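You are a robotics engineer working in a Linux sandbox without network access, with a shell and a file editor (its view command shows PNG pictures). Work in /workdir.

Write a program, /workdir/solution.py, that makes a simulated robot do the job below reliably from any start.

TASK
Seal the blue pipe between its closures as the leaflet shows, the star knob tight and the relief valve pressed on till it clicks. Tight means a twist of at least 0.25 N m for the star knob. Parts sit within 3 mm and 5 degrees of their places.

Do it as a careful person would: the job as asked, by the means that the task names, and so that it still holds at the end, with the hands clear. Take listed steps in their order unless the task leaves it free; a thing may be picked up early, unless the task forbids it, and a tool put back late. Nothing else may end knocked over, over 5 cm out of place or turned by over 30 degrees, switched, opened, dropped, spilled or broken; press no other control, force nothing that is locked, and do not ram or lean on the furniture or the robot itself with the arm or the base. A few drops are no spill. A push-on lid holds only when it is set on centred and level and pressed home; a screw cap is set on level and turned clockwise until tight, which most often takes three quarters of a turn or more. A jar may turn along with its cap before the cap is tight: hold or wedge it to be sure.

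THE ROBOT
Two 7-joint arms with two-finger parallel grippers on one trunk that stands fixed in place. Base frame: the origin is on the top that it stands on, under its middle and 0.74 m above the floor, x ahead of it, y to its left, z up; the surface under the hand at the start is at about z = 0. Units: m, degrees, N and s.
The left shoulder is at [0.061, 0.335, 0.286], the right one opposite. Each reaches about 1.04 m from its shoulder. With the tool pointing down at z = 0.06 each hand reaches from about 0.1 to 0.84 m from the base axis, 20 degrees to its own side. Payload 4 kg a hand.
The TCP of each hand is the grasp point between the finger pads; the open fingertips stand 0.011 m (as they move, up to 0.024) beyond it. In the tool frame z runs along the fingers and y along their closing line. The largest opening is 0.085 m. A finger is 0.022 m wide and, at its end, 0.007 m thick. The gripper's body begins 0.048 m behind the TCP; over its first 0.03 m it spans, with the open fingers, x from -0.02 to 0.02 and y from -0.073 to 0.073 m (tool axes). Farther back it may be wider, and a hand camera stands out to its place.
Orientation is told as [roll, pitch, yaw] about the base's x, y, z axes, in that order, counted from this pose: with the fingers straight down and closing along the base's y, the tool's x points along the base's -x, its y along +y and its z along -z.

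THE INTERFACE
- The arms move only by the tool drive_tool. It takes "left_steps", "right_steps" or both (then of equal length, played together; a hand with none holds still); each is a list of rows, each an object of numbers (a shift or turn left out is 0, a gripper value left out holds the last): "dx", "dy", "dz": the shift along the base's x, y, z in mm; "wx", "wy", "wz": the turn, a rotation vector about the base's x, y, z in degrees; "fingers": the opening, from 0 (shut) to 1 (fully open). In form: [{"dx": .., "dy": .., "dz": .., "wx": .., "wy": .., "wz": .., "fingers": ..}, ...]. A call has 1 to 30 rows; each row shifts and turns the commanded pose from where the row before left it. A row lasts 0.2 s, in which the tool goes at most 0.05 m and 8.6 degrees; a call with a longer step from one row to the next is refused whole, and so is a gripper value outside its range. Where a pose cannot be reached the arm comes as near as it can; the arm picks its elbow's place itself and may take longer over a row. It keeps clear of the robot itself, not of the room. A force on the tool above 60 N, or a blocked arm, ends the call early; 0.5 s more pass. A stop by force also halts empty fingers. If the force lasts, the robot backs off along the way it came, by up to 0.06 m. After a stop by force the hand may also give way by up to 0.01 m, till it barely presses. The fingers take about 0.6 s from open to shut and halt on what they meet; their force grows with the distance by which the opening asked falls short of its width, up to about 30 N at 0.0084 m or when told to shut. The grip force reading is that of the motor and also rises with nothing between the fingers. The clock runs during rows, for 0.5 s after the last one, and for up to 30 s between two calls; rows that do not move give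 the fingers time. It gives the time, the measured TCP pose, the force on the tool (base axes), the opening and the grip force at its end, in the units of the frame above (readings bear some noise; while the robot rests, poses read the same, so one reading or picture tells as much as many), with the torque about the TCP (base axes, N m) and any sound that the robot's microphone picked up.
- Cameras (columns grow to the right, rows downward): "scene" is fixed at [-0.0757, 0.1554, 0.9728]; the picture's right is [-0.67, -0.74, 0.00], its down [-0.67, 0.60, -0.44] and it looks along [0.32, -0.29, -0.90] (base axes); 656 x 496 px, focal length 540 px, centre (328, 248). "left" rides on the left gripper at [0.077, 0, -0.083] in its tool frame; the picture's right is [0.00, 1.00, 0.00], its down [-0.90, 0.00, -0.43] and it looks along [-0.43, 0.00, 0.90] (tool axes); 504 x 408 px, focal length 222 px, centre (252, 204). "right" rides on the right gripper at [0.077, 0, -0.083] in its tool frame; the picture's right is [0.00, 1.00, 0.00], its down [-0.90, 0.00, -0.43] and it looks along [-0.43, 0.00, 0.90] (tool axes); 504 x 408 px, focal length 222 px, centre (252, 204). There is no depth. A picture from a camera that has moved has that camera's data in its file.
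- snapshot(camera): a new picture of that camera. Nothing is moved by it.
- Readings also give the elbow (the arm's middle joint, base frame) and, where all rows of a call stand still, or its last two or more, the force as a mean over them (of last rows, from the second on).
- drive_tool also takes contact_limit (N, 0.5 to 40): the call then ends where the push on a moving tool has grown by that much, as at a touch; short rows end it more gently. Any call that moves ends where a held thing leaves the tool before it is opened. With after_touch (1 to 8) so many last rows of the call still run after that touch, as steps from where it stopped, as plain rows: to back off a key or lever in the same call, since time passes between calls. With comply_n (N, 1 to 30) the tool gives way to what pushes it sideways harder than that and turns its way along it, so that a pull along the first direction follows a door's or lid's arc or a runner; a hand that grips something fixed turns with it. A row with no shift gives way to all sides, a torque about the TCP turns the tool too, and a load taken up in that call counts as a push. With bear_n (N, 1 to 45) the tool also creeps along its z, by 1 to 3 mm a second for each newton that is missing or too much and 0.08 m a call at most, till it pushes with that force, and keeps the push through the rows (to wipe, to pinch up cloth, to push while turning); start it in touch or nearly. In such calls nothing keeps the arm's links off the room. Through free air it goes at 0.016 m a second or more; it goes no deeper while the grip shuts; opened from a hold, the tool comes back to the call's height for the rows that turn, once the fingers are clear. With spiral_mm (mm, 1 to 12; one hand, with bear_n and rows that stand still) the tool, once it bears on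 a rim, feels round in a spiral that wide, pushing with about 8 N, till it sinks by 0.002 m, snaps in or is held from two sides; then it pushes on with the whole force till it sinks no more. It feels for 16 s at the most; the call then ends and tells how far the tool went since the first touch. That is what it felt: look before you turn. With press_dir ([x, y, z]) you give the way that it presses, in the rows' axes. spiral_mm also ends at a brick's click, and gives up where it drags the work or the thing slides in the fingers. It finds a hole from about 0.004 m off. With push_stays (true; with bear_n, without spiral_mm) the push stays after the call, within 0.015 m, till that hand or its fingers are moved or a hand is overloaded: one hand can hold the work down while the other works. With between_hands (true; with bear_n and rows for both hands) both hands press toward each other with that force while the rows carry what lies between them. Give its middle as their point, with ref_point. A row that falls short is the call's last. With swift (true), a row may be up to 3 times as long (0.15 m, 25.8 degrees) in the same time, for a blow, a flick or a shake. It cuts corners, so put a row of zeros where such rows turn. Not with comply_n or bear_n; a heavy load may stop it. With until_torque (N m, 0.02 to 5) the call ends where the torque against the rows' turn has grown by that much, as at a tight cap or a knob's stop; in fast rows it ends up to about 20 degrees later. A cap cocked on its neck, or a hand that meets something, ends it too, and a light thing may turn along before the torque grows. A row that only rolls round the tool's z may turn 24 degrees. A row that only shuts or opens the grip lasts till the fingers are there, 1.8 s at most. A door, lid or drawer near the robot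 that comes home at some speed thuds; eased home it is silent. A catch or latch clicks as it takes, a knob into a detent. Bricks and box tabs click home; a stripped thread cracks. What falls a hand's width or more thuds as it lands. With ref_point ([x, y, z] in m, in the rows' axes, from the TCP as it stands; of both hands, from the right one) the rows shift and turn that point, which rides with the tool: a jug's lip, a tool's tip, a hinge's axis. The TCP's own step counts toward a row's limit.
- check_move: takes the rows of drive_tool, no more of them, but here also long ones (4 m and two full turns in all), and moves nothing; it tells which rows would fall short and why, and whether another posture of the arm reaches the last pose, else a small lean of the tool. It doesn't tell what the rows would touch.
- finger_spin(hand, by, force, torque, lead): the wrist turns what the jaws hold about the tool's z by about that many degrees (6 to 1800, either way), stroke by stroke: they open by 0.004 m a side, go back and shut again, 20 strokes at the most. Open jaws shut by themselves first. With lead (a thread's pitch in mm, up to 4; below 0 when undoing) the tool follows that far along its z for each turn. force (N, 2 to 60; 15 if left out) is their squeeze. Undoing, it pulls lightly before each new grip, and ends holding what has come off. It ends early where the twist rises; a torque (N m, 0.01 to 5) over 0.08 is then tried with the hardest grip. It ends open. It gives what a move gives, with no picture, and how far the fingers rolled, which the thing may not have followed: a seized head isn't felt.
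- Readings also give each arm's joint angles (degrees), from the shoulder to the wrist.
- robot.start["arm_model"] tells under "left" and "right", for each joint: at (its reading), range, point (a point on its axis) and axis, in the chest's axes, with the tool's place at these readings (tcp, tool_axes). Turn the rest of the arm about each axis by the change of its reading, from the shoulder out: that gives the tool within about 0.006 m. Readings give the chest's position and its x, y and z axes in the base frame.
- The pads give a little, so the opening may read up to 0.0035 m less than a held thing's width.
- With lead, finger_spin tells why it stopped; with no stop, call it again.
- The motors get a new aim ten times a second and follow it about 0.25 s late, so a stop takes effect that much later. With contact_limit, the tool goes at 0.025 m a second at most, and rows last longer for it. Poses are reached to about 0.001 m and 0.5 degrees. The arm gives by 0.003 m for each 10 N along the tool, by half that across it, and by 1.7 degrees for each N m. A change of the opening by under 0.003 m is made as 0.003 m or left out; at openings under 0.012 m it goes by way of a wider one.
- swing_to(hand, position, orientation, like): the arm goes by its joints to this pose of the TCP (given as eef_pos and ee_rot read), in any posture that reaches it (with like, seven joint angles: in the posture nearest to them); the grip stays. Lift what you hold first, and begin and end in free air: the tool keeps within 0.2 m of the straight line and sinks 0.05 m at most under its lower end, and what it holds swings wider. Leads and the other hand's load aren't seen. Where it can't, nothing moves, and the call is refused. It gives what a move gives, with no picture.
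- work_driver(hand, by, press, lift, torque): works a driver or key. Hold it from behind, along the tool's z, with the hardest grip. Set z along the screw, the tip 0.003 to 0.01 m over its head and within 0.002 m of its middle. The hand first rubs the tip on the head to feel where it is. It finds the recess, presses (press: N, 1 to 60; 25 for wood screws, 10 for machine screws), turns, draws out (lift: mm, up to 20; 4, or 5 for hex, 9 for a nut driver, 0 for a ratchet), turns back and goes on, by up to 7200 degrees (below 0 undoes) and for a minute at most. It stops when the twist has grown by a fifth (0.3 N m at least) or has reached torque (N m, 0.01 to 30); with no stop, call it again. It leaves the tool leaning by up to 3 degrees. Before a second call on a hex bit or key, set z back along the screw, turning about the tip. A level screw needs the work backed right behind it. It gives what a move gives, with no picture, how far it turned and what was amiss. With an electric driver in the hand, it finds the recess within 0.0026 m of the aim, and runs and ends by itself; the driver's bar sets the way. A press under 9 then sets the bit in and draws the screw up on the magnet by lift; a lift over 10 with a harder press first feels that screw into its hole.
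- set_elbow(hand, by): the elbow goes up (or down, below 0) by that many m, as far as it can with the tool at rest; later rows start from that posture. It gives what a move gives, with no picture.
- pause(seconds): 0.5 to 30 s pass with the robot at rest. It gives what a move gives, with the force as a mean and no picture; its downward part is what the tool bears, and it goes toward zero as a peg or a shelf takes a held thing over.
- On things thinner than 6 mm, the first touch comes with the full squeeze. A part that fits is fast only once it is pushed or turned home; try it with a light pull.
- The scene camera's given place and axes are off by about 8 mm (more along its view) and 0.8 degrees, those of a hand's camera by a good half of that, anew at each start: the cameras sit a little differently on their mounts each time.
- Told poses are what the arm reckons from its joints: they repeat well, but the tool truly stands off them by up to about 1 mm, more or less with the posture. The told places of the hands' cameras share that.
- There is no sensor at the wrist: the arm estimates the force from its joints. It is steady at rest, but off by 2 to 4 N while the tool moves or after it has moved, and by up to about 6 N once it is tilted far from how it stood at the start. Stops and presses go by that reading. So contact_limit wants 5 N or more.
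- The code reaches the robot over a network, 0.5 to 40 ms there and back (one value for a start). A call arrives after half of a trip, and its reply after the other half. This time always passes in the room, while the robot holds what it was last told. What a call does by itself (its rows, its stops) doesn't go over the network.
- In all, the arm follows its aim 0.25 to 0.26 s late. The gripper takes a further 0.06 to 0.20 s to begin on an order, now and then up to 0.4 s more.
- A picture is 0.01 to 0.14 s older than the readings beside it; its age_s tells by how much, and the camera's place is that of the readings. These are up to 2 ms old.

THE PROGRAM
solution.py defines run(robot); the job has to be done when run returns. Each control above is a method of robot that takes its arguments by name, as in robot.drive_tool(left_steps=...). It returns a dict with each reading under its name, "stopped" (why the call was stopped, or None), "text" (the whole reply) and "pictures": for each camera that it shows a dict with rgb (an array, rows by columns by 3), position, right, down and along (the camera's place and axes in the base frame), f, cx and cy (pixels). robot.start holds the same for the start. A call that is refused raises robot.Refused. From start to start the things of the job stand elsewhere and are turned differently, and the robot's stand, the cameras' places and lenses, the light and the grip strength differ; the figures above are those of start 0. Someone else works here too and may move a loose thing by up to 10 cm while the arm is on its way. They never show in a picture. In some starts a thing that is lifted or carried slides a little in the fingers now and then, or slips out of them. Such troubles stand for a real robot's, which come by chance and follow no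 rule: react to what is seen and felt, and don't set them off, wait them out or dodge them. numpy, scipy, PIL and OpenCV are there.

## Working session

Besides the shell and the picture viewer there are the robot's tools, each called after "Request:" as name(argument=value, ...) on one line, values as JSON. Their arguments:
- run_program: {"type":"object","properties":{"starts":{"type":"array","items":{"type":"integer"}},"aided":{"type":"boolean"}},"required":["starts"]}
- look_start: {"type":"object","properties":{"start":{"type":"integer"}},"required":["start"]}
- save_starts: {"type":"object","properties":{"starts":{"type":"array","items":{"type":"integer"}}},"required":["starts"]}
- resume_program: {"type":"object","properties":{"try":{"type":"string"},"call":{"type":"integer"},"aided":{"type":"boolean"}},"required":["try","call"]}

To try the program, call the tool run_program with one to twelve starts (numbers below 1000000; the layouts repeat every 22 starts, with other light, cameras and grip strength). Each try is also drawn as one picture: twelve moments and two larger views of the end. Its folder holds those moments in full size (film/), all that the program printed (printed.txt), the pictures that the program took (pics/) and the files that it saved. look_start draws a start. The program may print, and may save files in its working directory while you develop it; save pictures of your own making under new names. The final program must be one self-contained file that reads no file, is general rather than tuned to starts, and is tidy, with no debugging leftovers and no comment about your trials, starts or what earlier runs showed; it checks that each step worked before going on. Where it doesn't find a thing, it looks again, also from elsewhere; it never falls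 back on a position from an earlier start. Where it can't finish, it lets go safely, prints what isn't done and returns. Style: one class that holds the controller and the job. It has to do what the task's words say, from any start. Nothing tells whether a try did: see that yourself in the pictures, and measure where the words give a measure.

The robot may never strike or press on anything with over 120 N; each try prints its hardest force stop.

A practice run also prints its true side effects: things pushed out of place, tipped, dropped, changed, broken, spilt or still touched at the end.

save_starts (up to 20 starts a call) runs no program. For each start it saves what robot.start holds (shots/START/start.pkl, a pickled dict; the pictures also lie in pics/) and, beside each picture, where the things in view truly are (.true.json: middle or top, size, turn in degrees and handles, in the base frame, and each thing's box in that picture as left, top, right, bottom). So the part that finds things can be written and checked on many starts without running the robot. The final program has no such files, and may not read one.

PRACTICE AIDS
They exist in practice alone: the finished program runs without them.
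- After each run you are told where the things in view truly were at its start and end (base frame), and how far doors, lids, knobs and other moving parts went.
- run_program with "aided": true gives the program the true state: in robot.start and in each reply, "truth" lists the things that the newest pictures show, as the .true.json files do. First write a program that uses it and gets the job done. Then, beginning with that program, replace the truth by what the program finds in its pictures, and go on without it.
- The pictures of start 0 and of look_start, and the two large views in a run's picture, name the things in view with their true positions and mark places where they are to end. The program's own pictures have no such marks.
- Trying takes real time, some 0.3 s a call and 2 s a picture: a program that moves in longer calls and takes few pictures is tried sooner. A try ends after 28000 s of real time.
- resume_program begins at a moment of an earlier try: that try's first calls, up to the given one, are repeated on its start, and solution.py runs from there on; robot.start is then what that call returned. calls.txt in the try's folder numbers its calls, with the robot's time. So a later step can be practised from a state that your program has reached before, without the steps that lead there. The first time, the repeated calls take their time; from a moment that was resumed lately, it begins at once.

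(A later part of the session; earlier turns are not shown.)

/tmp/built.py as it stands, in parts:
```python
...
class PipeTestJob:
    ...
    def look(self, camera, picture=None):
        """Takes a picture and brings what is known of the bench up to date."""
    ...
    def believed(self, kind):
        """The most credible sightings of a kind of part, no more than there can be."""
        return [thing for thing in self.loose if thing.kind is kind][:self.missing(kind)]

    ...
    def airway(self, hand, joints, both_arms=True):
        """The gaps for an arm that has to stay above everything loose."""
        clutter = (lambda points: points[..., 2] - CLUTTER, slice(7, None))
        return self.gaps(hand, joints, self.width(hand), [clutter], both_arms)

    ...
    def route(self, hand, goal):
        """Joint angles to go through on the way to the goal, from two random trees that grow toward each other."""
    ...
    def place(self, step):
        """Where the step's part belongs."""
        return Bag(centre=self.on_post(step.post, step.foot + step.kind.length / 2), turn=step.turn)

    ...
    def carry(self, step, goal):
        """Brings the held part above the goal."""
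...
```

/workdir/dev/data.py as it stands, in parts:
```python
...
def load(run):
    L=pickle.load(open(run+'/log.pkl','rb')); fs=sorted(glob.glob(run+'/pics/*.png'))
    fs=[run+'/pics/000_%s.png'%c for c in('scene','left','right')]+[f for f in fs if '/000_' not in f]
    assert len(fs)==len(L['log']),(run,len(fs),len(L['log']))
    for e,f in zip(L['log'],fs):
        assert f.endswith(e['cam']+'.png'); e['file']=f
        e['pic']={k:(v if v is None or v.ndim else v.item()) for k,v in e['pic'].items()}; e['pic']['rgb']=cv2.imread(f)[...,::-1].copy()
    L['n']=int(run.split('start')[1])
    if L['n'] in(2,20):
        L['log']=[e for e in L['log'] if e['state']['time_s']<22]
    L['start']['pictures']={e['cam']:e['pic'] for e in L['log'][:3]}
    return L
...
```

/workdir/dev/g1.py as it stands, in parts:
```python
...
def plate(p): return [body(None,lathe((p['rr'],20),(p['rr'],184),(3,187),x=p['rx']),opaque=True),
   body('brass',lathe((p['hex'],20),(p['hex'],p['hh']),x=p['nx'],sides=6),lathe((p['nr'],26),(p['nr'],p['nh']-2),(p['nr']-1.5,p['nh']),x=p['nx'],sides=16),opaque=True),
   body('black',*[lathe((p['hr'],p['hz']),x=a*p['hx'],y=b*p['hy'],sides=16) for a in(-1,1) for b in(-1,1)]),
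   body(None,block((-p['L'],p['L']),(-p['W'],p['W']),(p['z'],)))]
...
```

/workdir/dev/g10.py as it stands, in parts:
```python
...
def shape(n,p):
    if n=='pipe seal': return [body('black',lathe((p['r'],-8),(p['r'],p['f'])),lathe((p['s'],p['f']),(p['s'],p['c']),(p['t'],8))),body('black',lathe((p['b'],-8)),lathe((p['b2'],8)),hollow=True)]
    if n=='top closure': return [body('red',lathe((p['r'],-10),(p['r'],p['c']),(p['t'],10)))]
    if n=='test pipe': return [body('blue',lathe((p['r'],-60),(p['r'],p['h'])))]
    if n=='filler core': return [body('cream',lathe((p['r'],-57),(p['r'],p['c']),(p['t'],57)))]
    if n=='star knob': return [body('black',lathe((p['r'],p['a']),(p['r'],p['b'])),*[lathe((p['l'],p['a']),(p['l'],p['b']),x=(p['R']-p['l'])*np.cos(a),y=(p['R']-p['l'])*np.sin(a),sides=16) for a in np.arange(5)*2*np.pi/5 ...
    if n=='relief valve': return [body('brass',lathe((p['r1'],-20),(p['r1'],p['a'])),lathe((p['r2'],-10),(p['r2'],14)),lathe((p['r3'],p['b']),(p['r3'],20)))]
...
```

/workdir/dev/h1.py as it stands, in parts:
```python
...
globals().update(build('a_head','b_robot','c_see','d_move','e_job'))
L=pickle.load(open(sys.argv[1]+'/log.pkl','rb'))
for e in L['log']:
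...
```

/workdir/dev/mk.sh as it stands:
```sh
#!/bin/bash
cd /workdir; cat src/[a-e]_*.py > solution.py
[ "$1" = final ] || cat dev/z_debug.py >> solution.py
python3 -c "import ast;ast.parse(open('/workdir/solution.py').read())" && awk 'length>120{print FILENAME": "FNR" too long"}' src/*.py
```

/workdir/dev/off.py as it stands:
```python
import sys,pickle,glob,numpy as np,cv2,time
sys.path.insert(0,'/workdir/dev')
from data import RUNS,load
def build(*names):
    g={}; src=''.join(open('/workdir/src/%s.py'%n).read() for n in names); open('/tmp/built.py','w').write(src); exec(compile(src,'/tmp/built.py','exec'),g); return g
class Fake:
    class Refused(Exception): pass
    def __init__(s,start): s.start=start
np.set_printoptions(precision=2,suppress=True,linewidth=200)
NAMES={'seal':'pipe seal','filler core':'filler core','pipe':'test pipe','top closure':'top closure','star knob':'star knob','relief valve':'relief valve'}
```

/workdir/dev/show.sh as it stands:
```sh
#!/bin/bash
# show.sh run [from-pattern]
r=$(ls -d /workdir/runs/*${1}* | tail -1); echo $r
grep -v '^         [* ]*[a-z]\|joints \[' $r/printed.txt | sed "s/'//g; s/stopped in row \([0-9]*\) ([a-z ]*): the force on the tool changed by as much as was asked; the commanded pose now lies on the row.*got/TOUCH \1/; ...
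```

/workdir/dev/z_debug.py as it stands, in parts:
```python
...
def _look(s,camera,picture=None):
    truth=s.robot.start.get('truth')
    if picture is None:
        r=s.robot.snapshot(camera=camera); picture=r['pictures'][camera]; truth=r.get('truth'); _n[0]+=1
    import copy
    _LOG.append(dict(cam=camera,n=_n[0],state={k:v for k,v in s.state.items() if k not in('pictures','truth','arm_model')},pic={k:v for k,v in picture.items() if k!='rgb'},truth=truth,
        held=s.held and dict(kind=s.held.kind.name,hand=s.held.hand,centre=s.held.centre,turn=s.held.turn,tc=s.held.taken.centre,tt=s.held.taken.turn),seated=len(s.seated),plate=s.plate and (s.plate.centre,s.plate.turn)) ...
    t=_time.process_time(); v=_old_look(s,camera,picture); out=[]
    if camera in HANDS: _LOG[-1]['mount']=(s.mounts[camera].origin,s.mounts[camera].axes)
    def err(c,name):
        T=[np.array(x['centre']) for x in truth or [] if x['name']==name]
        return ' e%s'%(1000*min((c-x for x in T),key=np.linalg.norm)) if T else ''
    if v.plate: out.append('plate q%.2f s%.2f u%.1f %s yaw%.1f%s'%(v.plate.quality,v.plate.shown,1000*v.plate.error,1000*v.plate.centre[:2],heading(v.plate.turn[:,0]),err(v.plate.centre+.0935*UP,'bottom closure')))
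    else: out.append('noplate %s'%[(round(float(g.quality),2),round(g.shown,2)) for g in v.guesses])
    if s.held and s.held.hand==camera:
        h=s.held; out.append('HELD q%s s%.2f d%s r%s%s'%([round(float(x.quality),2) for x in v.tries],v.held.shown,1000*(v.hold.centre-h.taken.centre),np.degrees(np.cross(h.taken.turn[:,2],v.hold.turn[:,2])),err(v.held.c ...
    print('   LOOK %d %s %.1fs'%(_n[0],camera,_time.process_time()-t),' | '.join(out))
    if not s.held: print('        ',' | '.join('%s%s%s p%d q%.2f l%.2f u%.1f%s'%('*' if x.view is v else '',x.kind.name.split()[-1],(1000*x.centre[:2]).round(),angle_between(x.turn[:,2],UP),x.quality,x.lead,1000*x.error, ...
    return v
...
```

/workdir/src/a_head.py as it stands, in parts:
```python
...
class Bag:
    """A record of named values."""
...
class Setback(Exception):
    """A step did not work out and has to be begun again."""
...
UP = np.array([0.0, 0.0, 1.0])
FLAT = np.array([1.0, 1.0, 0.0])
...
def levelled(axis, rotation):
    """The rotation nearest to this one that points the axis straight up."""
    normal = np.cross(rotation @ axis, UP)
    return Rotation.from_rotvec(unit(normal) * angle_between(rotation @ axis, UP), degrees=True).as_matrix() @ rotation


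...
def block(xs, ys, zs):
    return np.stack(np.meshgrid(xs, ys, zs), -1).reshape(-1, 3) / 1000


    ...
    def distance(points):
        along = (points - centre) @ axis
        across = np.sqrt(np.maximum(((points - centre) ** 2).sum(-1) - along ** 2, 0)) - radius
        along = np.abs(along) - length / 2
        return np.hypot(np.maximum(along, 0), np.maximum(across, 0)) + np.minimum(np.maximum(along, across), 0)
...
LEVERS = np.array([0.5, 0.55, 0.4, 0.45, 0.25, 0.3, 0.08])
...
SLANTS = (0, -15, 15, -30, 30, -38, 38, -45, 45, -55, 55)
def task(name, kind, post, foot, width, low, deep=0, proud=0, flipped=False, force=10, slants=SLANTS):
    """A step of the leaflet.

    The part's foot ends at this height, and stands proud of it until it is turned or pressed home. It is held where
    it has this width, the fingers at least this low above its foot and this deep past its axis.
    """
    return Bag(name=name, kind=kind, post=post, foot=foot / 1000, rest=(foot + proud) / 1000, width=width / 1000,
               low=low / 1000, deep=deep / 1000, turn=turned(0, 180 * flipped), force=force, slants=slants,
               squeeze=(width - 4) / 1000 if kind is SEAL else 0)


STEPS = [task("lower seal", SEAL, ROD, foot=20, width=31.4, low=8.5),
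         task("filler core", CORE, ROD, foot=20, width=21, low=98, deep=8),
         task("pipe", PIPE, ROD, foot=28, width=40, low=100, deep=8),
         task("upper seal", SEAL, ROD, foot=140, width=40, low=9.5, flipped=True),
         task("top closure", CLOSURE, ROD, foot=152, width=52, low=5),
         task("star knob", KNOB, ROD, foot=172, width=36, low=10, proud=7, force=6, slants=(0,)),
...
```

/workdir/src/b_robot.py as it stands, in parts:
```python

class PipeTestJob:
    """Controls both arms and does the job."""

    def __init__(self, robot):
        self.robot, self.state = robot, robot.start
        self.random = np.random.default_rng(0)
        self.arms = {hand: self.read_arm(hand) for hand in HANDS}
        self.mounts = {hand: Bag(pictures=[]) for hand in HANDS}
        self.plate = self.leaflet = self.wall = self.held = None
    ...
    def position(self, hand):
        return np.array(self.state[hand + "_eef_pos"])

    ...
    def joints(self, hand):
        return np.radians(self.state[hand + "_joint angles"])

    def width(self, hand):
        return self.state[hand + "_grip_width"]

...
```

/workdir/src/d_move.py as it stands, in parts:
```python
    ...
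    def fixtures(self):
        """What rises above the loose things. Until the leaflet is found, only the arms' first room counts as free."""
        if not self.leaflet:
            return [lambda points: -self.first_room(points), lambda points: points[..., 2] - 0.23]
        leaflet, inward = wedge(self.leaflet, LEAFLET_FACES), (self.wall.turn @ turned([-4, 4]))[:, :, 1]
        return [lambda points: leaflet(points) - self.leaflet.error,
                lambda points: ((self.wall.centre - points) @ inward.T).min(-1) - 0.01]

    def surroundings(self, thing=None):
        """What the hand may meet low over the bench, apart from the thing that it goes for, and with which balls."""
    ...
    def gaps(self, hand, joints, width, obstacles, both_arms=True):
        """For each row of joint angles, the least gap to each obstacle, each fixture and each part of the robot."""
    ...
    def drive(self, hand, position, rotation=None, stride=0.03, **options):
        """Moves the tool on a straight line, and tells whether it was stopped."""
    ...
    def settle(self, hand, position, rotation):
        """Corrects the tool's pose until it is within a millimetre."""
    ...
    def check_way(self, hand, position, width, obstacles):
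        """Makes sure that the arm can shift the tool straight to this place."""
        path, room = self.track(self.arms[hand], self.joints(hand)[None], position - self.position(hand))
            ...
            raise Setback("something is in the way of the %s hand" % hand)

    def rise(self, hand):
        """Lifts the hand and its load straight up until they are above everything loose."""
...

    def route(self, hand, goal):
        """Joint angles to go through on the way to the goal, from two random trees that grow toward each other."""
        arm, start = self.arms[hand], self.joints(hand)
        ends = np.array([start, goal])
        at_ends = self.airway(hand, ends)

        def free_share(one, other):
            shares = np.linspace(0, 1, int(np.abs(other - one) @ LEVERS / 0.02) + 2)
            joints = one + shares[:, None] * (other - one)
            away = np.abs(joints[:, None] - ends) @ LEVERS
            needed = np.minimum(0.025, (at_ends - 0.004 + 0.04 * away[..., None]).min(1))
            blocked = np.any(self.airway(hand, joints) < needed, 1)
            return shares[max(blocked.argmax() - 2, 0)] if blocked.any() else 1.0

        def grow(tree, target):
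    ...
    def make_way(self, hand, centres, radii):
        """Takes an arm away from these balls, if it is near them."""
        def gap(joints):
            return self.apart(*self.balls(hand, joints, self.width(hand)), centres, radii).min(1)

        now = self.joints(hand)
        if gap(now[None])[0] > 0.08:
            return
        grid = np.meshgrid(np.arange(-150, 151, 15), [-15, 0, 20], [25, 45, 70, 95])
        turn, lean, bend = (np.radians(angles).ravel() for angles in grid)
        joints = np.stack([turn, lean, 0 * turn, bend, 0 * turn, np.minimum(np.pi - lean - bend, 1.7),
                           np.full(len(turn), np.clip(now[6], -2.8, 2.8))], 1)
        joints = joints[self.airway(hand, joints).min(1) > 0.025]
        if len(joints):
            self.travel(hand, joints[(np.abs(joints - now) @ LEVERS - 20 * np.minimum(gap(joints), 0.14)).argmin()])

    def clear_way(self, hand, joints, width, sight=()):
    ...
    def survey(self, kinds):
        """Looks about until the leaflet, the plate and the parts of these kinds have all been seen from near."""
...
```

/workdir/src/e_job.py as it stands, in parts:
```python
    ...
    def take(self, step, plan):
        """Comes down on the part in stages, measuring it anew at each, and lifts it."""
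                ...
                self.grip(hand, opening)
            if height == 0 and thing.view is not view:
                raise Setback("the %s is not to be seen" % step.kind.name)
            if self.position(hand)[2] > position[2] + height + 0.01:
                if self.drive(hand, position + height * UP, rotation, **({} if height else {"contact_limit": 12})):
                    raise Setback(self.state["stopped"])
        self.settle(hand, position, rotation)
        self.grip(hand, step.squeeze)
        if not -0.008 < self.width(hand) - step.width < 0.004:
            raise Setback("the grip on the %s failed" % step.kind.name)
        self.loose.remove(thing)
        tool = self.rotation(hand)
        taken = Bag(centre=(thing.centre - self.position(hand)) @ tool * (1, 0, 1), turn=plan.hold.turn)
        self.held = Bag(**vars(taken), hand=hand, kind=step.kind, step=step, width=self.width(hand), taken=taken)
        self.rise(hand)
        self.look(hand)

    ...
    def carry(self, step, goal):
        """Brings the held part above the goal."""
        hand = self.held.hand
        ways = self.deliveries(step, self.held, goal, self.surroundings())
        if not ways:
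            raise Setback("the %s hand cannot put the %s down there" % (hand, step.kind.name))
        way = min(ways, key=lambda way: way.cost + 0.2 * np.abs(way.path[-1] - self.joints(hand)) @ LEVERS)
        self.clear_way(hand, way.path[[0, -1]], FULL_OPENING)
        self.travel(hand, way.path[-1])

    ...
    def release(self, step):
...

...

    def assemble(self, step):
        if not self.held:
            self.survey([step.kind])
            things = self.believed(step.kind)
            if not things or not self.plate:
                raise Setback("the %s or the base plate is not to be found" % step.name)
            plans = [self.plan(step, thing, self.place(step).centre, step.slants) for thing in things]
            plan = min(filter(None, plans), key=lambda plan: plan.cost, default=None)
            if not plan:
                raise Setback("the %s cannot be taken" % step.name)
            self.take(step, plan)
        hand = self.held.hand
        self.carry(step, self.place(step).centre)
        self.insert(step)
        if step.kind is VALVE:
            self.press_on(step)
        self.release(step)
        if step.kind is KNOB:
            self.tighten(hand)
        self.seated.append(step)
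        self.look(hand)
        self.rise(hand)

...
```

```bash
cd /workdir; dev/show.sh 017 'STEP lower' 200 | grep -v swing_to | head -100
```

```text
/workdir/runs/017_start8
STEP lower seal 13.3
 PLAN lower seal [223.1 7.6 8. ] right cost 2.14 pick 0.36 drop 0.61 tilt 38 slant 38 [ 38.8 49.3 0. 104.9 -36.5 56.6 -24.8]
 PLAN lower seal [ 39.6 -195.4 8. ] none None
 20.9 r drive 1x{fingers: 1.0} -> [ 484.2 -524.6 246.6] [0.0, 0.0, 0.0] F [0.0, -0.1, 0.0] w 85.1 0.2 
 LOOK 5 right 0.4s noplate [(0.83, 0.05)]
 29.9 r drive 4x{dx: -0.02, dy: 0.08, dz: -23.72, wx: 0.02, wy: -0.01, wz: 0.08} -> [230.5 6. 173. ] [0.1, -38.1, 165.0] F [-2.2, 1.0, 1.0] w 85.1 0.1 
 LOOK 6 right 0.4s noplate [(0.79, 0.13)]
 31.4 r drive 1x{fingers: 0.58} -> [230.8 6. 173.8] [0.0, -37.9, 165.3] F [-1.7, 1.3, 0.5] w 49.0 0.0 
 32.6 r drive 3x{dx: -0.02, dy: -0.22, dz: -26.76, wx: 0.01, wy: 0.03, wz: -0.1} -> [230.8 5.3 93.1] [0.0, -38.2, 165.1] F [-3.0, 0.6, 1.6] w 49.0 0.1 
 LOOK 7 right 0.3s noplate [(0.68, 0.03)]
 35.8 r drive 2x{dx: -0.32, dy: 0.04, dz: -29.78, wx: -0.03, wy: -0.1, wz: -0.05} {contact_limit: 12} -> [230.3 5.2 33.4] [0.0, -38.2, 164.9] F [-1.2, 0.8, 1.5] w 49.0 0.2 
 LOOK 8 right 0.1s noplate [(0.21, 0.0)]
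 36.8 r drive 1x{fingers: 0.32} -> [230.3 5.2 33.6] [0.1, -37.7, 164.9] F [-1.4, 0.8, 1.4] w 28.1 2.2 
 39.9 r drive 13x{dz: 19.0} -> [230.5 5.3 281.5] [-0.1, -37.7, 164.9] F [-2.6, 1.7, -1.8] w 28.1 2.0 
 LOOK 9 right 0.2s noplate [(0.81, 0.05)] | HELD q[0.86, 0.86] s0.83 d[-0.6 -0.1 1.2] r[ 0. 0.1 -0. ] e[-1.4 0.8 -0.7]
 LOOK 10 right 0.3s plate q0.73 s0.73 u1.9 [ 265. -131.9] yaw-153.9 e[ 0. 0.1 -0.5] | HELD q[0.94, 0.94] s0.82 d[-0.8 -0.1 1.4] r[-0.1 -0.1 0.1] e[ 0.5 -1.8 -0.9]
 48.0 r drive 2x{dx: -0.21, dy: -0.43, dz: -19.87} -> [ 282.7 -114.6 229.2] [0.0, -38.0, -75.2] F [1.6, 0.8, 1.5] w 28.1 2.3 
 LOOK 11 right 0.1s plate q0.77 s0.78 u1.6 [ 264.8 -131.7] yaw-153.9 e[-0.2 0.3 -0.5] | HELD q[0.93, 0.93] s0.82 d[-0.8 -0.1 1.4] r[-0.1 -0.1 0.1] e[ 0.1 -2. 0. ]
 54.9 r drive 30x{dx: -0.01, dy: 0.02, dz: -5.19} {contact_limit: 8} -> [ 282.5 -114.3 72.5] [0.0, -38.0, -75.1] F [-0.2, 0.0, 1.3] w 30.8 14.6 
 foot 38.9 (rest 20.0)
 LOOK 12 right 0.2s plate q0.65 s0.71 u1.5 [ 265.2 -132.4] yaw-153.9 e[ 0.2 -0.4 -0.5] | HELD q[0.84, 0.84] s0.85 d[-0.3 0. 0.5] r[ 0. 0.3 -0. ] e[-0.2 -0.8 -0.3]
 56.7 r drive 5x{dx: 0.08, dy: -0.1, dz: -4.59} {contact_limit: 10} -> [ 283.2 -114.4 53.1] [-0.1, -38.1, -75.1] F [0.1, 0.8, 10.5] w 30.8 15.4 
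 foot 19.6 (rest 20.0)
 58.4 r drive 1x{fingers: 0.51} -> [ 283.1 -114.3 53.1] [0.0, -38.0, -75.1] F [0.0, 0.5, 0.9] w 43.3 0.0 
 LOOK 13 right 0.1s plate q0.61 s0.70 u1.7 [ 265.4 -132.3] yaw-153.9 e[ 0.4 -0.3 -0.5]
 61.2 r drive 11x{dz: 18.61} -> [ 282.6 -114.8 254.9] [0.0, -37.8, -75.2] F [1.4, 1.6, 0.3] w 43.3 0.1 
STEP filler core 61.2
 PLAN filler core [139. 78.9 65. ] right cost 1.14 pick 0.07 drop 0.83 tilt 0 slant 0 [ 78.9 27.2 0. 107.3 -0. 45.5 -3.9]
 64.7 r drive 1x{fingers: 1.0} -> [ 282.6 -114.8 254.2] [0.0, -38.0, -75.1] F [1.5, 1.6, 0.6] w 85.1 0.2 
 LOOK 14 right 0.4s plate q0.73 s0.90 u2.9 [ 265. -130.5] yaw-154.1 e[-0. 1.5 -0.5]
 68.9 r drive 4x{dx: 0.53, dy: 0.89, dz: -23.83, wx: -0.01, wy: 0.05, wz: -0.02} -> [141. 82.3 269.4] [-0.3, -0.2, -104.9] F [-0.6, 1.7, 1.3] w 85.1 0.1 
 LOOK 15 right 0.3s plate q0.68 s0.56 u4.3 [ 264.7 -130.6] yaw-154.1 e[-0.3 1.4 -0.5]
 70.4 r drive 1x{fingers: 0.46} -> [140.6 82.3 270. ] [-0.4, -0.1, -104.9] F [-0.4, 1.5, 1.1] w 38.8 0.0 
 71.5 r drive 3x{dx: -0.4, dy: -1.23, dz: -26.71, wy: -0.14, wz: -0.03} -> [140. 79.1 189.7] [0.2, -0.2, -104.9] F [-0.2, 1.5, 0.2] w 38.8 0.1 
 LOOK 16 right 0.3s plate q0.85 s0.36 u6.7 [ 266.6 -133.4] yaw-153.2 e[ 1.6 -1.4 -0.5]
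 74.7 r drive 2x{dx: -0.25, dy: -0.42, dz: -29.91, wx: 0.12, wy: 0.07, wz: -0.05} {contact_limit: 12} -> [139. 78.1 129.6] [0.2, 0.2, -105.4] F [-0.6, 1.0, 1.5] w 38.8 0.0 
 LOOK 17 right 0.2s plate q0.83 s0.22 u11.8 [ 266.1 -132.7] yaw-153.0 e[ 1.1 -0.7 -0.5]
 75.6 r drive 1x{dx: 0.51, dy: 0.64, dz: 0.28, wx: -0.14, wy: 0.25, wz: 0.4} -> [139.3 78.8 129.9] [-0.3, 0.3, -104.9] F [-0.8, 1.1, 0.5] w 38.8 0.1 
 76.5 r drive 1x{fingers: 0.0} -> [139.3 78.9 130.1] [-0.4, -0.2, -104.9] F [-1.2, 0.8, 0.9] w 20.9 42.9 
 79.4 r drive 12x{dz: 19.34} -> [140. 78.5 361.8] [-0.4, -0.2, -104.9] F [-0.5, 0.3, -1.6] w 20.9 43.5 
 LOOK 18 right 0.2s plate q0.73 s0.97 u2.7 [ 264.8 -130.7] yaw-154.1 e[-0.2 1.3 -0.5] | HELD q[0.85, 0.85] s0.82 d[-0.1 0.3 -0.3] r[-0.5 0.2 0. ] e[-0.2 0.3 0. ]
 LOOK 19 right 0.3s plate q0.84 s0.83 u2.2 [ 265.9 -130.5] yaw-153.6 e[ 0.9 1.5 -0.5] | HELD q[0.76, 0.76] s0.84 d[-0.3 0.4 -0.1] r[-0.3 0.4 0. ] e[-0.3 -0.6 0. ]
 83.1 r drive 2x{dx: -0.16, dy: 0.1, dz: -19.95, wx: 0.14, wy: 0.07} -> [ 285. -122.2 317.1] [-0.2, 0.2, -135.0] F [-1.0, 0.4, -0.2] w 20.9 42.6 
 LOOK 20 right 0.2s plate q0.83 s0.78 u2.2 [ 265.5 -131. ] yaw-153.6 e[ 0.5 1. -0.5] | HELD q[0.73, 0.74] s0.84 d[-0.5 0.3 0.2] r[-0.4 0.5 0. ] e[-0. -0.4 -0.2]
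 90.2 r drive 30x{dy: -0.02, dz: -5.17, wx: -0.01} {contact_limit: 8} -> [ 284.8 -122.3 161.1] [-0.1, -0.1, -134.9] F [-0.3, 1.8, -0.5] w 20.9 42.9 
 foot 39.0 (rest 20.0)
 LOOK 21 right 0.1s plate q0.72 s0.49 u2.3 [ 265.5 -131.5] yaw-153.6 e[ 0.5 0.5 -0.5] | HELD q[0.67, 0.67] s0.84 d[-0.4 0.2 0.6] r[-0.3 0.7 0. ] e[-0.4 -0.7 -0.6]
 92.1 r drive 5x{dx: 0.06, dy: -0.08, dz: -4.6, wy: -0.03} {contact_limit: 10} -> [ 285.2 -122.4 142.2] [-0.2, -0.1, -135.0] F [-1.6, 1.3, 1.3] w 20.9 43.3 ["TOUCH 5"]
 foot 20.1 (rest 20.0)
 93.0 r drive 1x{fingers: 0.39} -> [ 285.1 -123.4 142.1] [-0.2, -0.1, -134.9] F [-1.4, 1.5, 0.0] w 32.7 0.0 
 LOOK 22 right 0.2s plate q0.77 s0.70 u1.5 [ 266. -131.2] yaw-153.6 e[ 1. 0.8 -0.5]
 94.9 r drive 6x{dz: 19.49} -> [ 284.7 -123.1 259.2] [-0.2, 0.0, -135.0] F [-0.9, 1.0, -2.0] w 32.7 0.0 
STEP pipe 94.9
 PLAN pipe [ 89. 215.4 60. ] right cost 1.27 pick 0.13 drop 0.36 tilt 15 slant 15 [ 81.3 35. -0. 96.2 -15.2 38. -130.2]
 99.2 r drive 1x{fingers: 1.0} -> [ 284.8 -123. 258.9] [-0.2, -0.1, -134.9] F [-0.8, 1.2, -1.7] w 85.1 0.1 
 LOOK 23 right 0.4s noplate [(0.0, 0.0), (0.21, 0.23)]
 109.4 r drive 4x{dx: 0.28, dy: -0.18, dz: -23.72, wx: -0.03, wy: 0.1} -> [ 91.9 211.1 263.9] [0.4, -15.1, 120.0] F [-1.8, -1.0, 0.2] w 85.1 0.0 
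 LOOK 24 right 0.3s noplate [(0.0, 0.0), (0.19, 0.33)]
 110.9 r drive 1x{fingers: 0.68} -> [ 91.9 211.1 264.1] [0.3, -15.1, 120.0] F [-2.0, -0.7, 0.0] w 58.5 0.1 
 112.0 r drive 3x{dx: -0.27, dy: 0.19, dz: -26.59, wx: 0.02, wy: -0.1, wz: -0.03} -> [ 91.6 212.4 185. ] [0.4, -15.1, 120.0] F [-1.6, 0.9, 0.6] w 58.5 0.0 
 LOOK 25 right 0.1s noplate [(0.0, 0.0)]
 115.0 r drive 3x{dx: -0.17, dy: -0.06, dz: -20.22, wx: 0.04, wy: -0.13, wz: -0.03} {contact_limit: 12} -> [ 90.5 211.4 124.1] [-0.1, -14.9, 119.7] F [-1.6, 1.7, 2.2] w 58.5 0.1 
 LOOK 26 right 0.1s noplate [(0.0, 0.0), (0.09, 0.45)]
 115.9 r drive 1x{dx: 0.64, dy: 0.39, dz: 0.23, wx: 0.04, wy: 0.13, wz: 0.33} -> [ 91. 212.3 124.1] [-0.1, -14.9, 120.2] F [-2.0, 0.9, 1.7] w 58.5 0.1 
 117.3 r drive 1x{fingers: 0.0} -> [ 91.1 212.3 124. ] [-0.1, -14.9, 120.2] F [-2.0, 0.8, 1.8] w 39.1 42.5 
 120.4 r drive 13x{dz: 18.85} -> [ 91.3 212.1 368.6] [0.0, -14.8, 120.2] F [-1.7, 0.4, -1.1] w 39.1 42.1 
 LOOK 27 right 0.3s noplate [(0.0, 0.0), (0.09, 0.56)] | HELD q[0.71, 0.7] s0.83 d[-0.8 0.4 1.1] r[-0.2 0.3 0.1] e[-0.1 0.5 -0.2]
 LOOK 28 right 0.2s plate q0.87 s0.93 u1.9 [ 265.7 -131.9] yaw-153.7 e[ 0.7 0.1 -0.5] | HELD q[0.55, 0.55] s0.84 d[-0.8 0.2 0.8] r[-0.3 0.1 0.1] e[-0.9 0.1 -0.2]
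 127.4 r drive 2x{dx: -0.4, dy: -0.01, dz: -20.15, wx: 0.06, wy: -0.09} -> [ 287. -123. 318.7] [-0.2, -14.8, 150.0] F [-0.7, 1.7, 0.3] w 39.1 42.7 
 128.1 r drive 1x{dx: 1.31, dy: -0.83, dz: 0.29, wx: -0.07, wy: 0.27, wz: -0.2} -> [ 289.2 -124. 318.7] [-0.1, -14.9, 149.9] F [-1.4, 1.5, -0.3] w 39.1 42.8 
 128.8 r drive 1x{dx: -0.89, dy: 0.17, dz: 0.29, wx: -0.03, wy: 0.14, wz: -0.12} -> [ 288.2 -123.4 319.4] [-0.1, -15.4, 149.9] F [-1.9, 0.7, -0.8] w 39.1 42.9 
 LOOK 29 right 0.2s plate q0.87 s0.83 u2.0 [ 265.5 -131.4] yaw-153.7 e[ 0.5 0.6 -0.5] | HELD q[0.47, 0.46] s0.83 d[-0.7 0.2 0.7] r[-0.2 0.1 0.1] e[-0.9 -0.2 -1.1]
 135.5 r drive 30x{dz: -4.91, wx: -0.01, wy: -0.01} {contact_limit: 8} -> [ 287.9 -123.9 171.8] [0.0, -15.0, 149.9] F [-1.3, 0.8, 0.6] w 39.1 42.9 
 foot 47.8 (rest 28.0)
 LOOK 30 right 0.2s plate q0.81 s0.70 u1.6 [ 265.2 -131.4] yaw-153.6 e[ 0.2 0.6 -0.5] | HELD q[0.28, 0.27] s0.83 d[-0.4 0.1 1. ] r[-0.1 0.1 0. ] e[-0.6 -0. -1. ]
 137.5 r drive 5x{dx: -0.02, dy: 0.11, dz: -4.76} {contact_limit: 10} -> [ 287.7 -123.8 151.9] [0.0, -15.0, 149.9] F [-1.6, 1.6, 1.2] w 39.1 42.7 ["TOUCH 5"]
 foot 27.9 (rest 28.0)
 138.4 r drive 1x{fingers: 0.61} -> [ 287.9 -123. 151.8] [0.1, -15.0, 149.9] F [-1.6, 1.1, 0.5] w 52.4 0.1 
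 LOOK 31 right 0.2s plate q0.72 s0.89 u1.2 [ 265. -131.6] yaw-153.8 e[-0. 0.4 -0.5]
 140.3 r drive 6x{dz: 17.58} -> [ 288.1 -123.3 258.1] [0.3, -14.7, 149.7] F [-2.8, 0.0, -0.9] w 52.4 0.0 
STEP upper seal 140.3
 PLAN upper seal [ 40.1 -196.4 8. ] left cost 0.84 pick 0.19 drop 0.27 tilt 0 slant 0 [ 92. 47.6 -0. 89. 0. 43.4 118. ]
 144.0 l drive 1x{fingers: 1.0} -> [274.7 329. 437.6] [-2.6, -0.4, 78.2] F [1.1, -0.8, -0.3] w 85.1 0.0 
 LOOK 32 left 0.3s plate q0.65 s0.64 u3.7 [ 265.6 -132.2] yaw-153.9 e[ 0.6 -0.2 -0.5]
 152.7 l drive 4x{dx: -0.15, dy: 0.14, dz: -23.74, wx: -0.01, wy: -0.02} -> [ 39.4 -195.7 171.4] [0.0, 0.2, -30.0] F [0.4, 0.8, 1.2] w 85.1 0.0 
 LOOK 33 left 0.2s plate q0.74 s0.35 u6.7 [ 265.7 -131.7] yaw-153.6 e[ 0.7 0.3 -0.5]
 154.1 l drive 1x{fingers: 0.68} -> [ 39.4 -195.6 171.7] [0.0, 0.2, -30.0] F [0.5, 0.7, 1.5] w 58.5 0.0 
 155.3 l drive 3x{dx: -0.24, dy: -0.21, dz: -26.65, wx: -0.03, wy: -0.06} -> [ 38.3 -196.7 91.5] [0.0, -0.2, -30.1] F [0.7, -0.7, 1.0] w 58.5 0.0 
 LOOK 34 left 0.1s noplate [(0.0, 0.0)]
 158.3 l drive 2x{dx: 0.06, dy: 0.28, dz: -29.88, wx: 0.05, wy: 0.09, wz: 0.05} {contact_limit: 12} -> [ 38.3 -196.2 31.7] [0.0, -0.2, -30.0] F [-0.2, -1.0, 1.9] w 58.5 0.1 
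 LOOK 35 left 0.1s noplate [(0.0, 0.0)]
 159.9 l drive 1x{fingers: 0.42} -> [ 38.6 -195.3 31.5] [-0.1, -0.2, -30.0] F [0.4, -0.4, 1.0] w 37.2 2.5 [stopped in row 1 (left hand): the held thing left the tool; the commanded pose is now the mea
 163.0 l drive 13x{dz: 19.02} -> [ 38.4 -194.8 278.5] [-0.2, -0.3, -30.0] F [-0.8, 1.0, 0.4] w 36.9 1.6 
 LOOK 36 left 0.1s plate q0.69 s0.56 u4.2 [ 265.9 -132.1] yaw-153.8 e[ 0.9 -0.1 -0.5] | HELD q[0.89, 0.89] s0.83 d[-0.6 -0. 0.3] r[-0.1 0.3 -0. ] e[ 0.1 -0.3 -0.3]
Setback: there is no free way for the right arm
 165.8 r drive 1x{fingers: 0.85} -> [ 361.7 -247.8 369.4] [0.0, -0.1, 142.1] F [-1.0, 1.6, -0.3] w 72.6 0.1 
STEP upper seal 165.8
Setback: there is no free way for the right arm
 168.2 r drive 1x{fingers: 1.0} -> [ 361.7 -247.8 369.4] [0.0, -0.1, 142.1] F [-1.1, 1.5, -0.5] w 85.1 0.1 
```

```bash
cd /workdir/dev; cat > replay.py <<'E'
from off import *
def replay(run,upto=None,g=None):
    L=pickle.load(open(run+'/log.pkl','rb')); fs=sorted(glob.glob(run+'/pics/*.png'))
    fs=[run+'/pics/000_%s.png'%c for c in('scene','left','right')]+[f for f in fs if '/000_' not in f]
    assert len(fs)==len(L['log']),(len(fs),len(L['log']))
    job=g['PipeTestJob'](Fake(L['start'])); Bag=g['Bag']
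    for e,f in zip(L['log'],fs):
        e['file']=f; e['pic']['rgb']=cv2.imread(f)[...,::-1].copy(); job.state=e['state']; job.seated=g['STEPS'][:e['seated']]
        h=e['held']
        job.held=h and Bag(hand=h['hand'],centre=h['centre'],turn=h['turn'],taken=Bag(centre=h['tc'],turn=h['tt']),step=g['STEPS'][e['seated']],kind=g['STEPS'][e['seated']].kind,width=job.width(h['hand']))
        if h: job.loose=[t for t in job.loose if not(t.kind is job.held.kind and np.linalg.norm((t.centre-job.position(h['hand']))[:2])<.04)]
        v=job.look(e['cam'],e['pic'])
        yield job,e,v
        if e['n']==upto: return
E
cat > h4.py <<'E'
from replay import *
G=build('a_head','b_robot','c_see','d_move','e_job'); globals().update(G)
for job,e,v in replay('../runs/017_start8',None,G): pass
def travel(hand,goal):
    print(hand,np.degrees(job.joints(hand)),np.degrees(goal)); np.set_printoptions(precision=3)
    print(job.airway(hand,np.linspace(job.joints(hand),goal,12)))
    print(job.route(hand,goal))
job.travel=travel
job.carry(STEPS[3],job.place(STEPS[3]).centre)
E
python3 h4.py
```

```text
right [ 28.3  -0.4  13.3  95.4   0.   85.  -52.8] [-30.   20.   -0.   70.   -0.   90.  -52.8]
[[0.144 0.176 0.184 0.349 0.323 0.265 0.189 0.559 0.229 0.167 0.01 ]
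 [0.146 0.161 0.168 0.349 0.323 0.265 0.192 0.582 0.242 0.168 0.008]
 [0.148 0.147 0.154 0.349 0.323 0.265 0.198 0.608 0.256 0.169 0.009]
 [0.149 0.135 0.14  0.349 0.323 0.266 0.206 0.634 0.269 0.169 0.011]
 [0.15  0.124 0.126 0.35  0.323 0.267 0.217 0.662 0.282 0.169 0.014]
 [0.151 0.114 0.114 0.35  0.323 0.268 0.229 0.691 0.294 0.169 0.015]
 [0.151 0.107 0.105 0.351 0.324 0.269 0.243 0.709 0.307 0.169 0.016]
 [0.151 0.105 0.098 0.352 0.325 0.271 0.258 0.723 0.32  0.169 0.018]
 [0.15  0.119 0.094 0.352 0.326 0.273 0.273 0.739 0.332 0.169 0.02 ]
 [0.149 0.152 0.093 0.354 0.327 0.275 0.29  0.756 0.344 0.169 0.022]
 [0.148 0.18  0.093 0.355 0.328 0.277 0.306 0.774 0.351 0.169 0.024]
 [0.146 0.19  0.095 0.356 0.33  0.279 0.322 0.792 0.354 0.169 0.026]]Traceback (most recent call last):
  File "/workdir/dev/h4.py", line 9, in <module>
    job.carry(STEPS[3],job.place(STEPS[3]).centre)
    ~~~~~~~~~^^^^^^^^^^^^^^^^^^^^^^^^^^^^^^^^^^^^^
  File "/tmp/built.py", line 1148, in carry
    self.clear_way(hand, way.path[[0, -1]], FULL_OPENING)
    ~~~~~~~~~~~~~~^^^^^^^^^^^^^^^^^^^^^^^^^^^^^^^^^^^^^^^
  File "/tmp/built.py", line 980, in clear_way
    self.make_way(OTHER[hand], np.vstack([*centres, *sight]), np.append(np.tile(radii, len(joints)),
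    ~~~~~~~~~~~~~^^^^^^^^^^^^^^^^^^^^^^^^^^^^^^^^^^^^^^^^^^^^^^^^^^^^^^^^^^^^^^^^^^^^^^^^^^^^^^^^^^^
                                                                        np.zeros(len(sight))))
                                                                        ^^^^^^^^^^^^^^^^^^^^^^
  File "/tmp/built.py", line 975, in make_way
    self.travel(hand, joints[(np.abs(joints - now) @ LEVERS - 20 * np.minimum(gap(joints), 0.14)).argmin()])
    ~~~~~~~~~~~^^^^^^^^^^^^^^^^^^^^^^^^^^^^^^^^^^^^^^^^^^^^^^^^^^^^^^^^^^^^^^^^^^^^^^^^^^^^^^^^^^^^^^^^^^^^^
  File "/workdir/dev/h4.py", line 7, in travel
    print(job.route(hand,goal))
          ~~~~~~~~~^^^^^^^^^^^
  File "/tmp/built.py", line 925, in route
    raise Setback("there is no free way for the %s arm" % hand)
Setback: there is no free way for the right arm
```

```bash
cd /workdir; python3 - <<'E'
p='/workdir/src/d_move.py'; s=open(p).read()
s=s.replace('''        at_ends = self.airway(hand, ends)
''','''        at_ends = self.airway(hand, ends)
        growth = 0.04 * (np.arange(at_ends.shape[1]) <= len(self.fixtures()))
''').replace("at_ends - 0.004 + 0.04 * away[..., None]","at_ends - 0.004 + growth * away[..., None]")
s=s.replace('''        """Joint angles to go through on the way to the goal, from two random trees that grow toward each other."""
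''','''        """Joint angles to go through on the way to the goal, from two random trees that grow toward each other.

        A gap may be as narrow as at one of the ends; a gap to the room has to widen on the way from there.
        """
''')
s=s.replace('''        joints = joints[self.airway(hand, joints).min(1) > 0.025]
        if len(joints):
            self.travel(hand, joints[(np.abs(joints - now) @ LEVERS - 20 * np.minimum(gap(joints), 0.14)).argmin()])
''','''        gaps = self.airway(hand, joints)
        joints = joints[(gaps[:, :-1].min(1) > 0.025) & (gaps[:, -1] > min(self.airway(hand, now[None])[0, -1], 0.025))]
        if len(joints):
            self.travel(hand, joints[(np.abs(joints - now) @ LEVERS - 20 * np.minimum(gap(joints), 0.14)).argmin()])
''')
open(p,'w').write(s)
p='/workdir/src/a_head.py'; s=open(p).read()
s=s.replace("squeeze=(width - 4) / 1000","squeeze=(width - 7) / 1000")
open(p,'w').write(s)
p='/workdir/src/e_job.py'; s=open(p).read()
s=s.replace("-0.008 < self.width(hand) - step.width < 0.004","-0.009 < self.width(hand) - step.width < 0.004")
s=s.replace('''        way = min(ways, key=lambda way: way.cost + 0.2 * np.abs(way.path[-1] - self.joints(hand)) @ LEVERS)
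''','''        for way in ways:
            way.cost += 0.2 * np.abs(way.path[-1] - self.joints(hand)) @ LEVERS
            way.cost += self.airway(hand, way.path[[0, -1]])[:, -1].min() < 0.055
        way = min(ways, key=lambda way: way.cost)
''')
a=s.index("    def assemble(self, step):"); b=s.index("        hand = self.held.hand\n        self.carry(step, self.place(step).centre)")
s=s[:a]+'''    def free_spots(self):
        """Spots between the arms' feet and the leaflet that have room around them, those near the plate first."""
        front = self.leaflet.centre + block((-210, 210), 0, 0) @ self.leaflet.turn.T
        corners = np.vstack([front] + [arm.shoulder * FLAT for arm in self.arms.values()])
        spots = self.random.dirichlet([0.6] * 4, 300) @ corners
        distances = [distance for distance, _ in self.surroundings()[1:]] + self.fixtures()
        room = np.min([distance(spots) for distance in distances], 0)
        costs = np.linalg.norm(spots - self.plate.centre, axis=1) - 2 * np.minimum(room, 0.1)
        chosen = []
        for spot in spots[np.argsort(costs)][room[np.argsort(costs)] > 0.06]:
            if all(np.linalg.norm(spot - other) > 0.07 for other in chosen):
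                chosen.append(spot)
        return chosen

    def put_down(self, step, goal):
        """Stands the held part on the bench."""
        hand = self.held.hand
        self.carry(step, goal)
        self.look(hand)
        rotation = levelled(self.held.turn @ step.turn[2], self.rotation(hand))
        position = goal - rotation @ self.held.centre
        self.check_way(hand, position, step.width + 0.012, self.surroundings())
        self.settle(hand, position + 0.025 * UP, rotation)
        self.drive(hand, position - 0.001 * UP, rotation, stride=0.005, contact_limit=6)
        self.release(step)
        self.loose.append(Bag(kind=step.kind, centre=goal, turn=step.turn, error=0.003, credit=0.5, lead=0.15))
        self.look(hand)
        self.rise(hand)

    def relay(self, step, things):
        """Moves a part that no hand can take straight to its place to a spot from which one can."""
        for spot, thing in product(self.free_spots()[:12], things):
            standing = Bag(centre=spot + step.kind.length / 2 * UP, turn=step.turn)
            plan = self.plan(step, thing, standing.centre, SLANTS)
            if plan and self.plan(step, standing, self.place(step).centre, step.slants):
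                self.take(step, plan)
                self.put_down(step, standing.centre)
                return
        raise Setback("no hand can take the %s" % step.name)

    def fetch(self, step):
        while not self.held:
            self.survey([step.kind])
            things = self.believed(step.kind)
            if not (things and self.plate and self.leaflet):
                raise Setback("the %s, the base plate or the leaflet is not to be found" % step.name)
            plans = [self.plan(step, thing, self.place(step).centre, step.slants) for thing in things]
            if any(plans):
                self.take(step, min(filter(None, plans), key=lambda plan: plan.cost))
            else:
                self.relay(step, things)

    def assemble(self, step):
        self.fetch(step)
'''+s[b:]
open(p,'w').write(s)
E
sed -i "s/'%s%s%s p%d q%.2f l%.2f u%.1f%s'%('\*' if x.view is v else '',/'%s%s%s p%d q%.2f l%.2f u%.1f%s'%('*' if getattr(x,'view',0) is v else '',/; s/x.quality,x.lead,1000\*x.error,err(x.centre,_NAMES.get(x.kind.name)) if x.view is v else ''/x.credit,x.lead,1000*x.error,err(x.centre,_NAMES.get(x.kind.name)) if getattr(x,'view',0) is v else ''/" dev/z_debug.py; dev/mk.sh
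```

```text
(no output)
```

Request:
run_program(starts=[8], aided=true)

```text
start 8: the program ran to its end; ended at 499 s after 236 calls; force stops 0; side effects: pt valve is still touched; picture: runs/018_start8/film.png
truly, at the start (base frame, m): bottom closure middle [0.265, -0.132, 0.094], turned -154.0 degrees; pipe seal middle [0.223, 0.007, 0.008], turned 155.0 degrees; test pipe middle [0.089, 0.216, 0.06], turned -115.0 degrees; pipe seal middle [0.039, -0.196, 0.008], turned -97.0 degrees; top closure middle [0.182, -0.377, 0.01], turned -54.0 degrees; star knob middle [0.263, -0.258, 0.012], turned -111.0 degrees; relief valve middle [0.179, -0.262, 0.02], turned -86.0 degrees; leaflet middle [0.482, -0.092, 0.133], turned -87.0 degrees; reagent bottle middle [0.59, -0.54, 0.078], turned -105.0 degrees; retain box middle [0.59, -0.72, 0.038], turned -93.0 degrees
truly, at the end (base frame, m): bottom closure middle [0.26, -0.125, 0.094], turned -160.0 degrees; pipe seal middle [0.281, -0.118, 0.028], turned -93.0 degrees; test pipe middle [0.281, -0.118, 0.088], turned -91.0 degrees; pipe seal middle [0.282, -0.118, 0.148], turned -75.0 degrees; top closure middle [0.282, -0.118, 0.162], turned -74.0 degrees; star knob middle [0.281, -0.118, 0.183], turned -141.0 degrees; relief valve middle [0.207, -0.148, 0.262], turned -15.0 degrees; leaflet middle [0.482, -0.092, 0.133], turned -87.0 degrees; core peg middle [0.14, 0.079, 0.016], turned -103.0 degrees
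      foot 16.1 (rest 32.0)
Setback: the relief valve does not click
    486.0 l drive 12x{'dz': 18.7}  -> [ 204.8 -151.3  281.9] [0.1, -29.1, -14.6] F [0.4, -0.8, -1.2] w 20.9 42.7 ['heard: pop']
    487.1 r drive 1x{'fingers': 1.0}  -> [ 343.7 -252.6  775.9] [-46.1, 29.0, 129.8] F [0.6, -0.5, -1.8] w 85.1 0.1 
STEP relief valve 487.1
    488.0 l drive 1x{'dz': 11.43}  -> [ 204.9 -151.1  293.3] [0.1, -29.1, -14.6] F [1.3, 0.4, -1.2] w 20.9 42.4 
    488.8 l swing_to dev2 -> [ 205.7 -151.5  287. ] [0.1, -30.0, -14.9] F [0.6, -1.0, 0.8] w 20.9 42.4 
   LOOK 67 left 0.0s plate q0.68 s0.82 u1.9 [ 262.8 -127.5] yaw-157.3 e[ 0.8  0.5 -0.5] | HELD q[0.27, 0.32] s0.78 d[-9.3  0.1 -1.6] r[-0.2 -3.1  0.1] e[ 7.9 -2.6 -6.5]
    489.5 l drive 1x{'dx': -1.54, 'dy': 2.94, 'wx': -0.08, 'wy': 0.02}  -> [ 203.9 -148.7  287.2] [0.1, -30.0, -14.9] F [0.2, -1.4, -0.5] w 20.9 42.7 
      joints [ 60.8  27.5 -44.9  91.   51.3  75.1  75.8]
    491.4 l drive 7x{'dx': 0.04, 'dy': 0.02, 'dz': -26.09, 'wx': -0.01}  -> [ 203.7 -148.6  104.6] [0.1, -30.0, -14.9] F [0.1, 0.3, 1.5] w 20.9 43.1 
      joints [ 67.   42.6 -36.2 105.5  69.4  58.5  50.5]
   LOOK 68 left 0.0s plate q0.66 s0.70 u1.8 [ 262.3 -127.6] yaw-157.7 e[ 0.3  0.4 -0.5] | HELD q[0.25, 0.25] s0.75 d[-3.   0.  -3.8] r[-0.   0.3  0. ] e[ 1.5 -1.1 -7.2]
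      joints [ 67.   42.6 -36.2 105.5  69.4  58.5  50.5]
    493.0 l drive 5x{'dx': -0.04, 'dy': 0.07, 'dz': -4.81, 'wx': -0.02} {'contact_limit': 10} -> [ 204.3 -148.9   80.4] [-0.4, -29.9, -15.1] F [0.7, 0.5, 0.1] w 20.9 42.5 
      foot 27.8 (rest 32.0)
    494.1 l drive 3x{'dx': -0.26, 'dy': 0.23, 'dz': -4.61, 'wx': 0.1, 'wy': -0.06} {'contact_limit': 15} -> [ 204.  -148.6   73.8] [0.0, -30.4, -15.1] F [1.3, 0.5, 11.2] w 20.9 43.3 
      foot 21.3 (rest 32.0)
    495.0 l drive 2x{'dx': -0.24, 'dy': 0.19, 'dz': -3.61, 'wx': 0.05, 'wy': 0.19} {'contact_limit': 25} -> [ 203.9 -148.6   68.2] [-0.1, -30.6, -15.0] F [0.7, 2.2, 16.2] w 20.9 42.4 ['heard: snap']
      foot 15.7 (rest 32.0)
    495.7 l drive 1x{'dx': -0.38, 'dy': 0.37, 'dz': -1.63, 'wx': 0.24, 'wy': 0.56} {'contact_limit': 35} -> [ 204.1 -148.6   68.2] [-0.3, -29.9, -14.9] F [2.5, 2.6, 18.4] w 20.9 42.7 
      foot 15.6 (rest 32.0)
Setback: the relief valve does not click
    498.6 l drive 12x{'dz': 18.71}  -> [ 203.4 -146.7  282.9] [0.0, -29.0, -15.0] F [0.3, 0.1, 0.1] w 20.9 42.3 ['heard: pop']
    499.4 r drive 1x{'fingers': 1.0}  -> [ 343.7 -252.6  775.9] [-46.1, 29.0, 129.8] F [0.8, -0.5, -1.9] w 85.1 0.1
```

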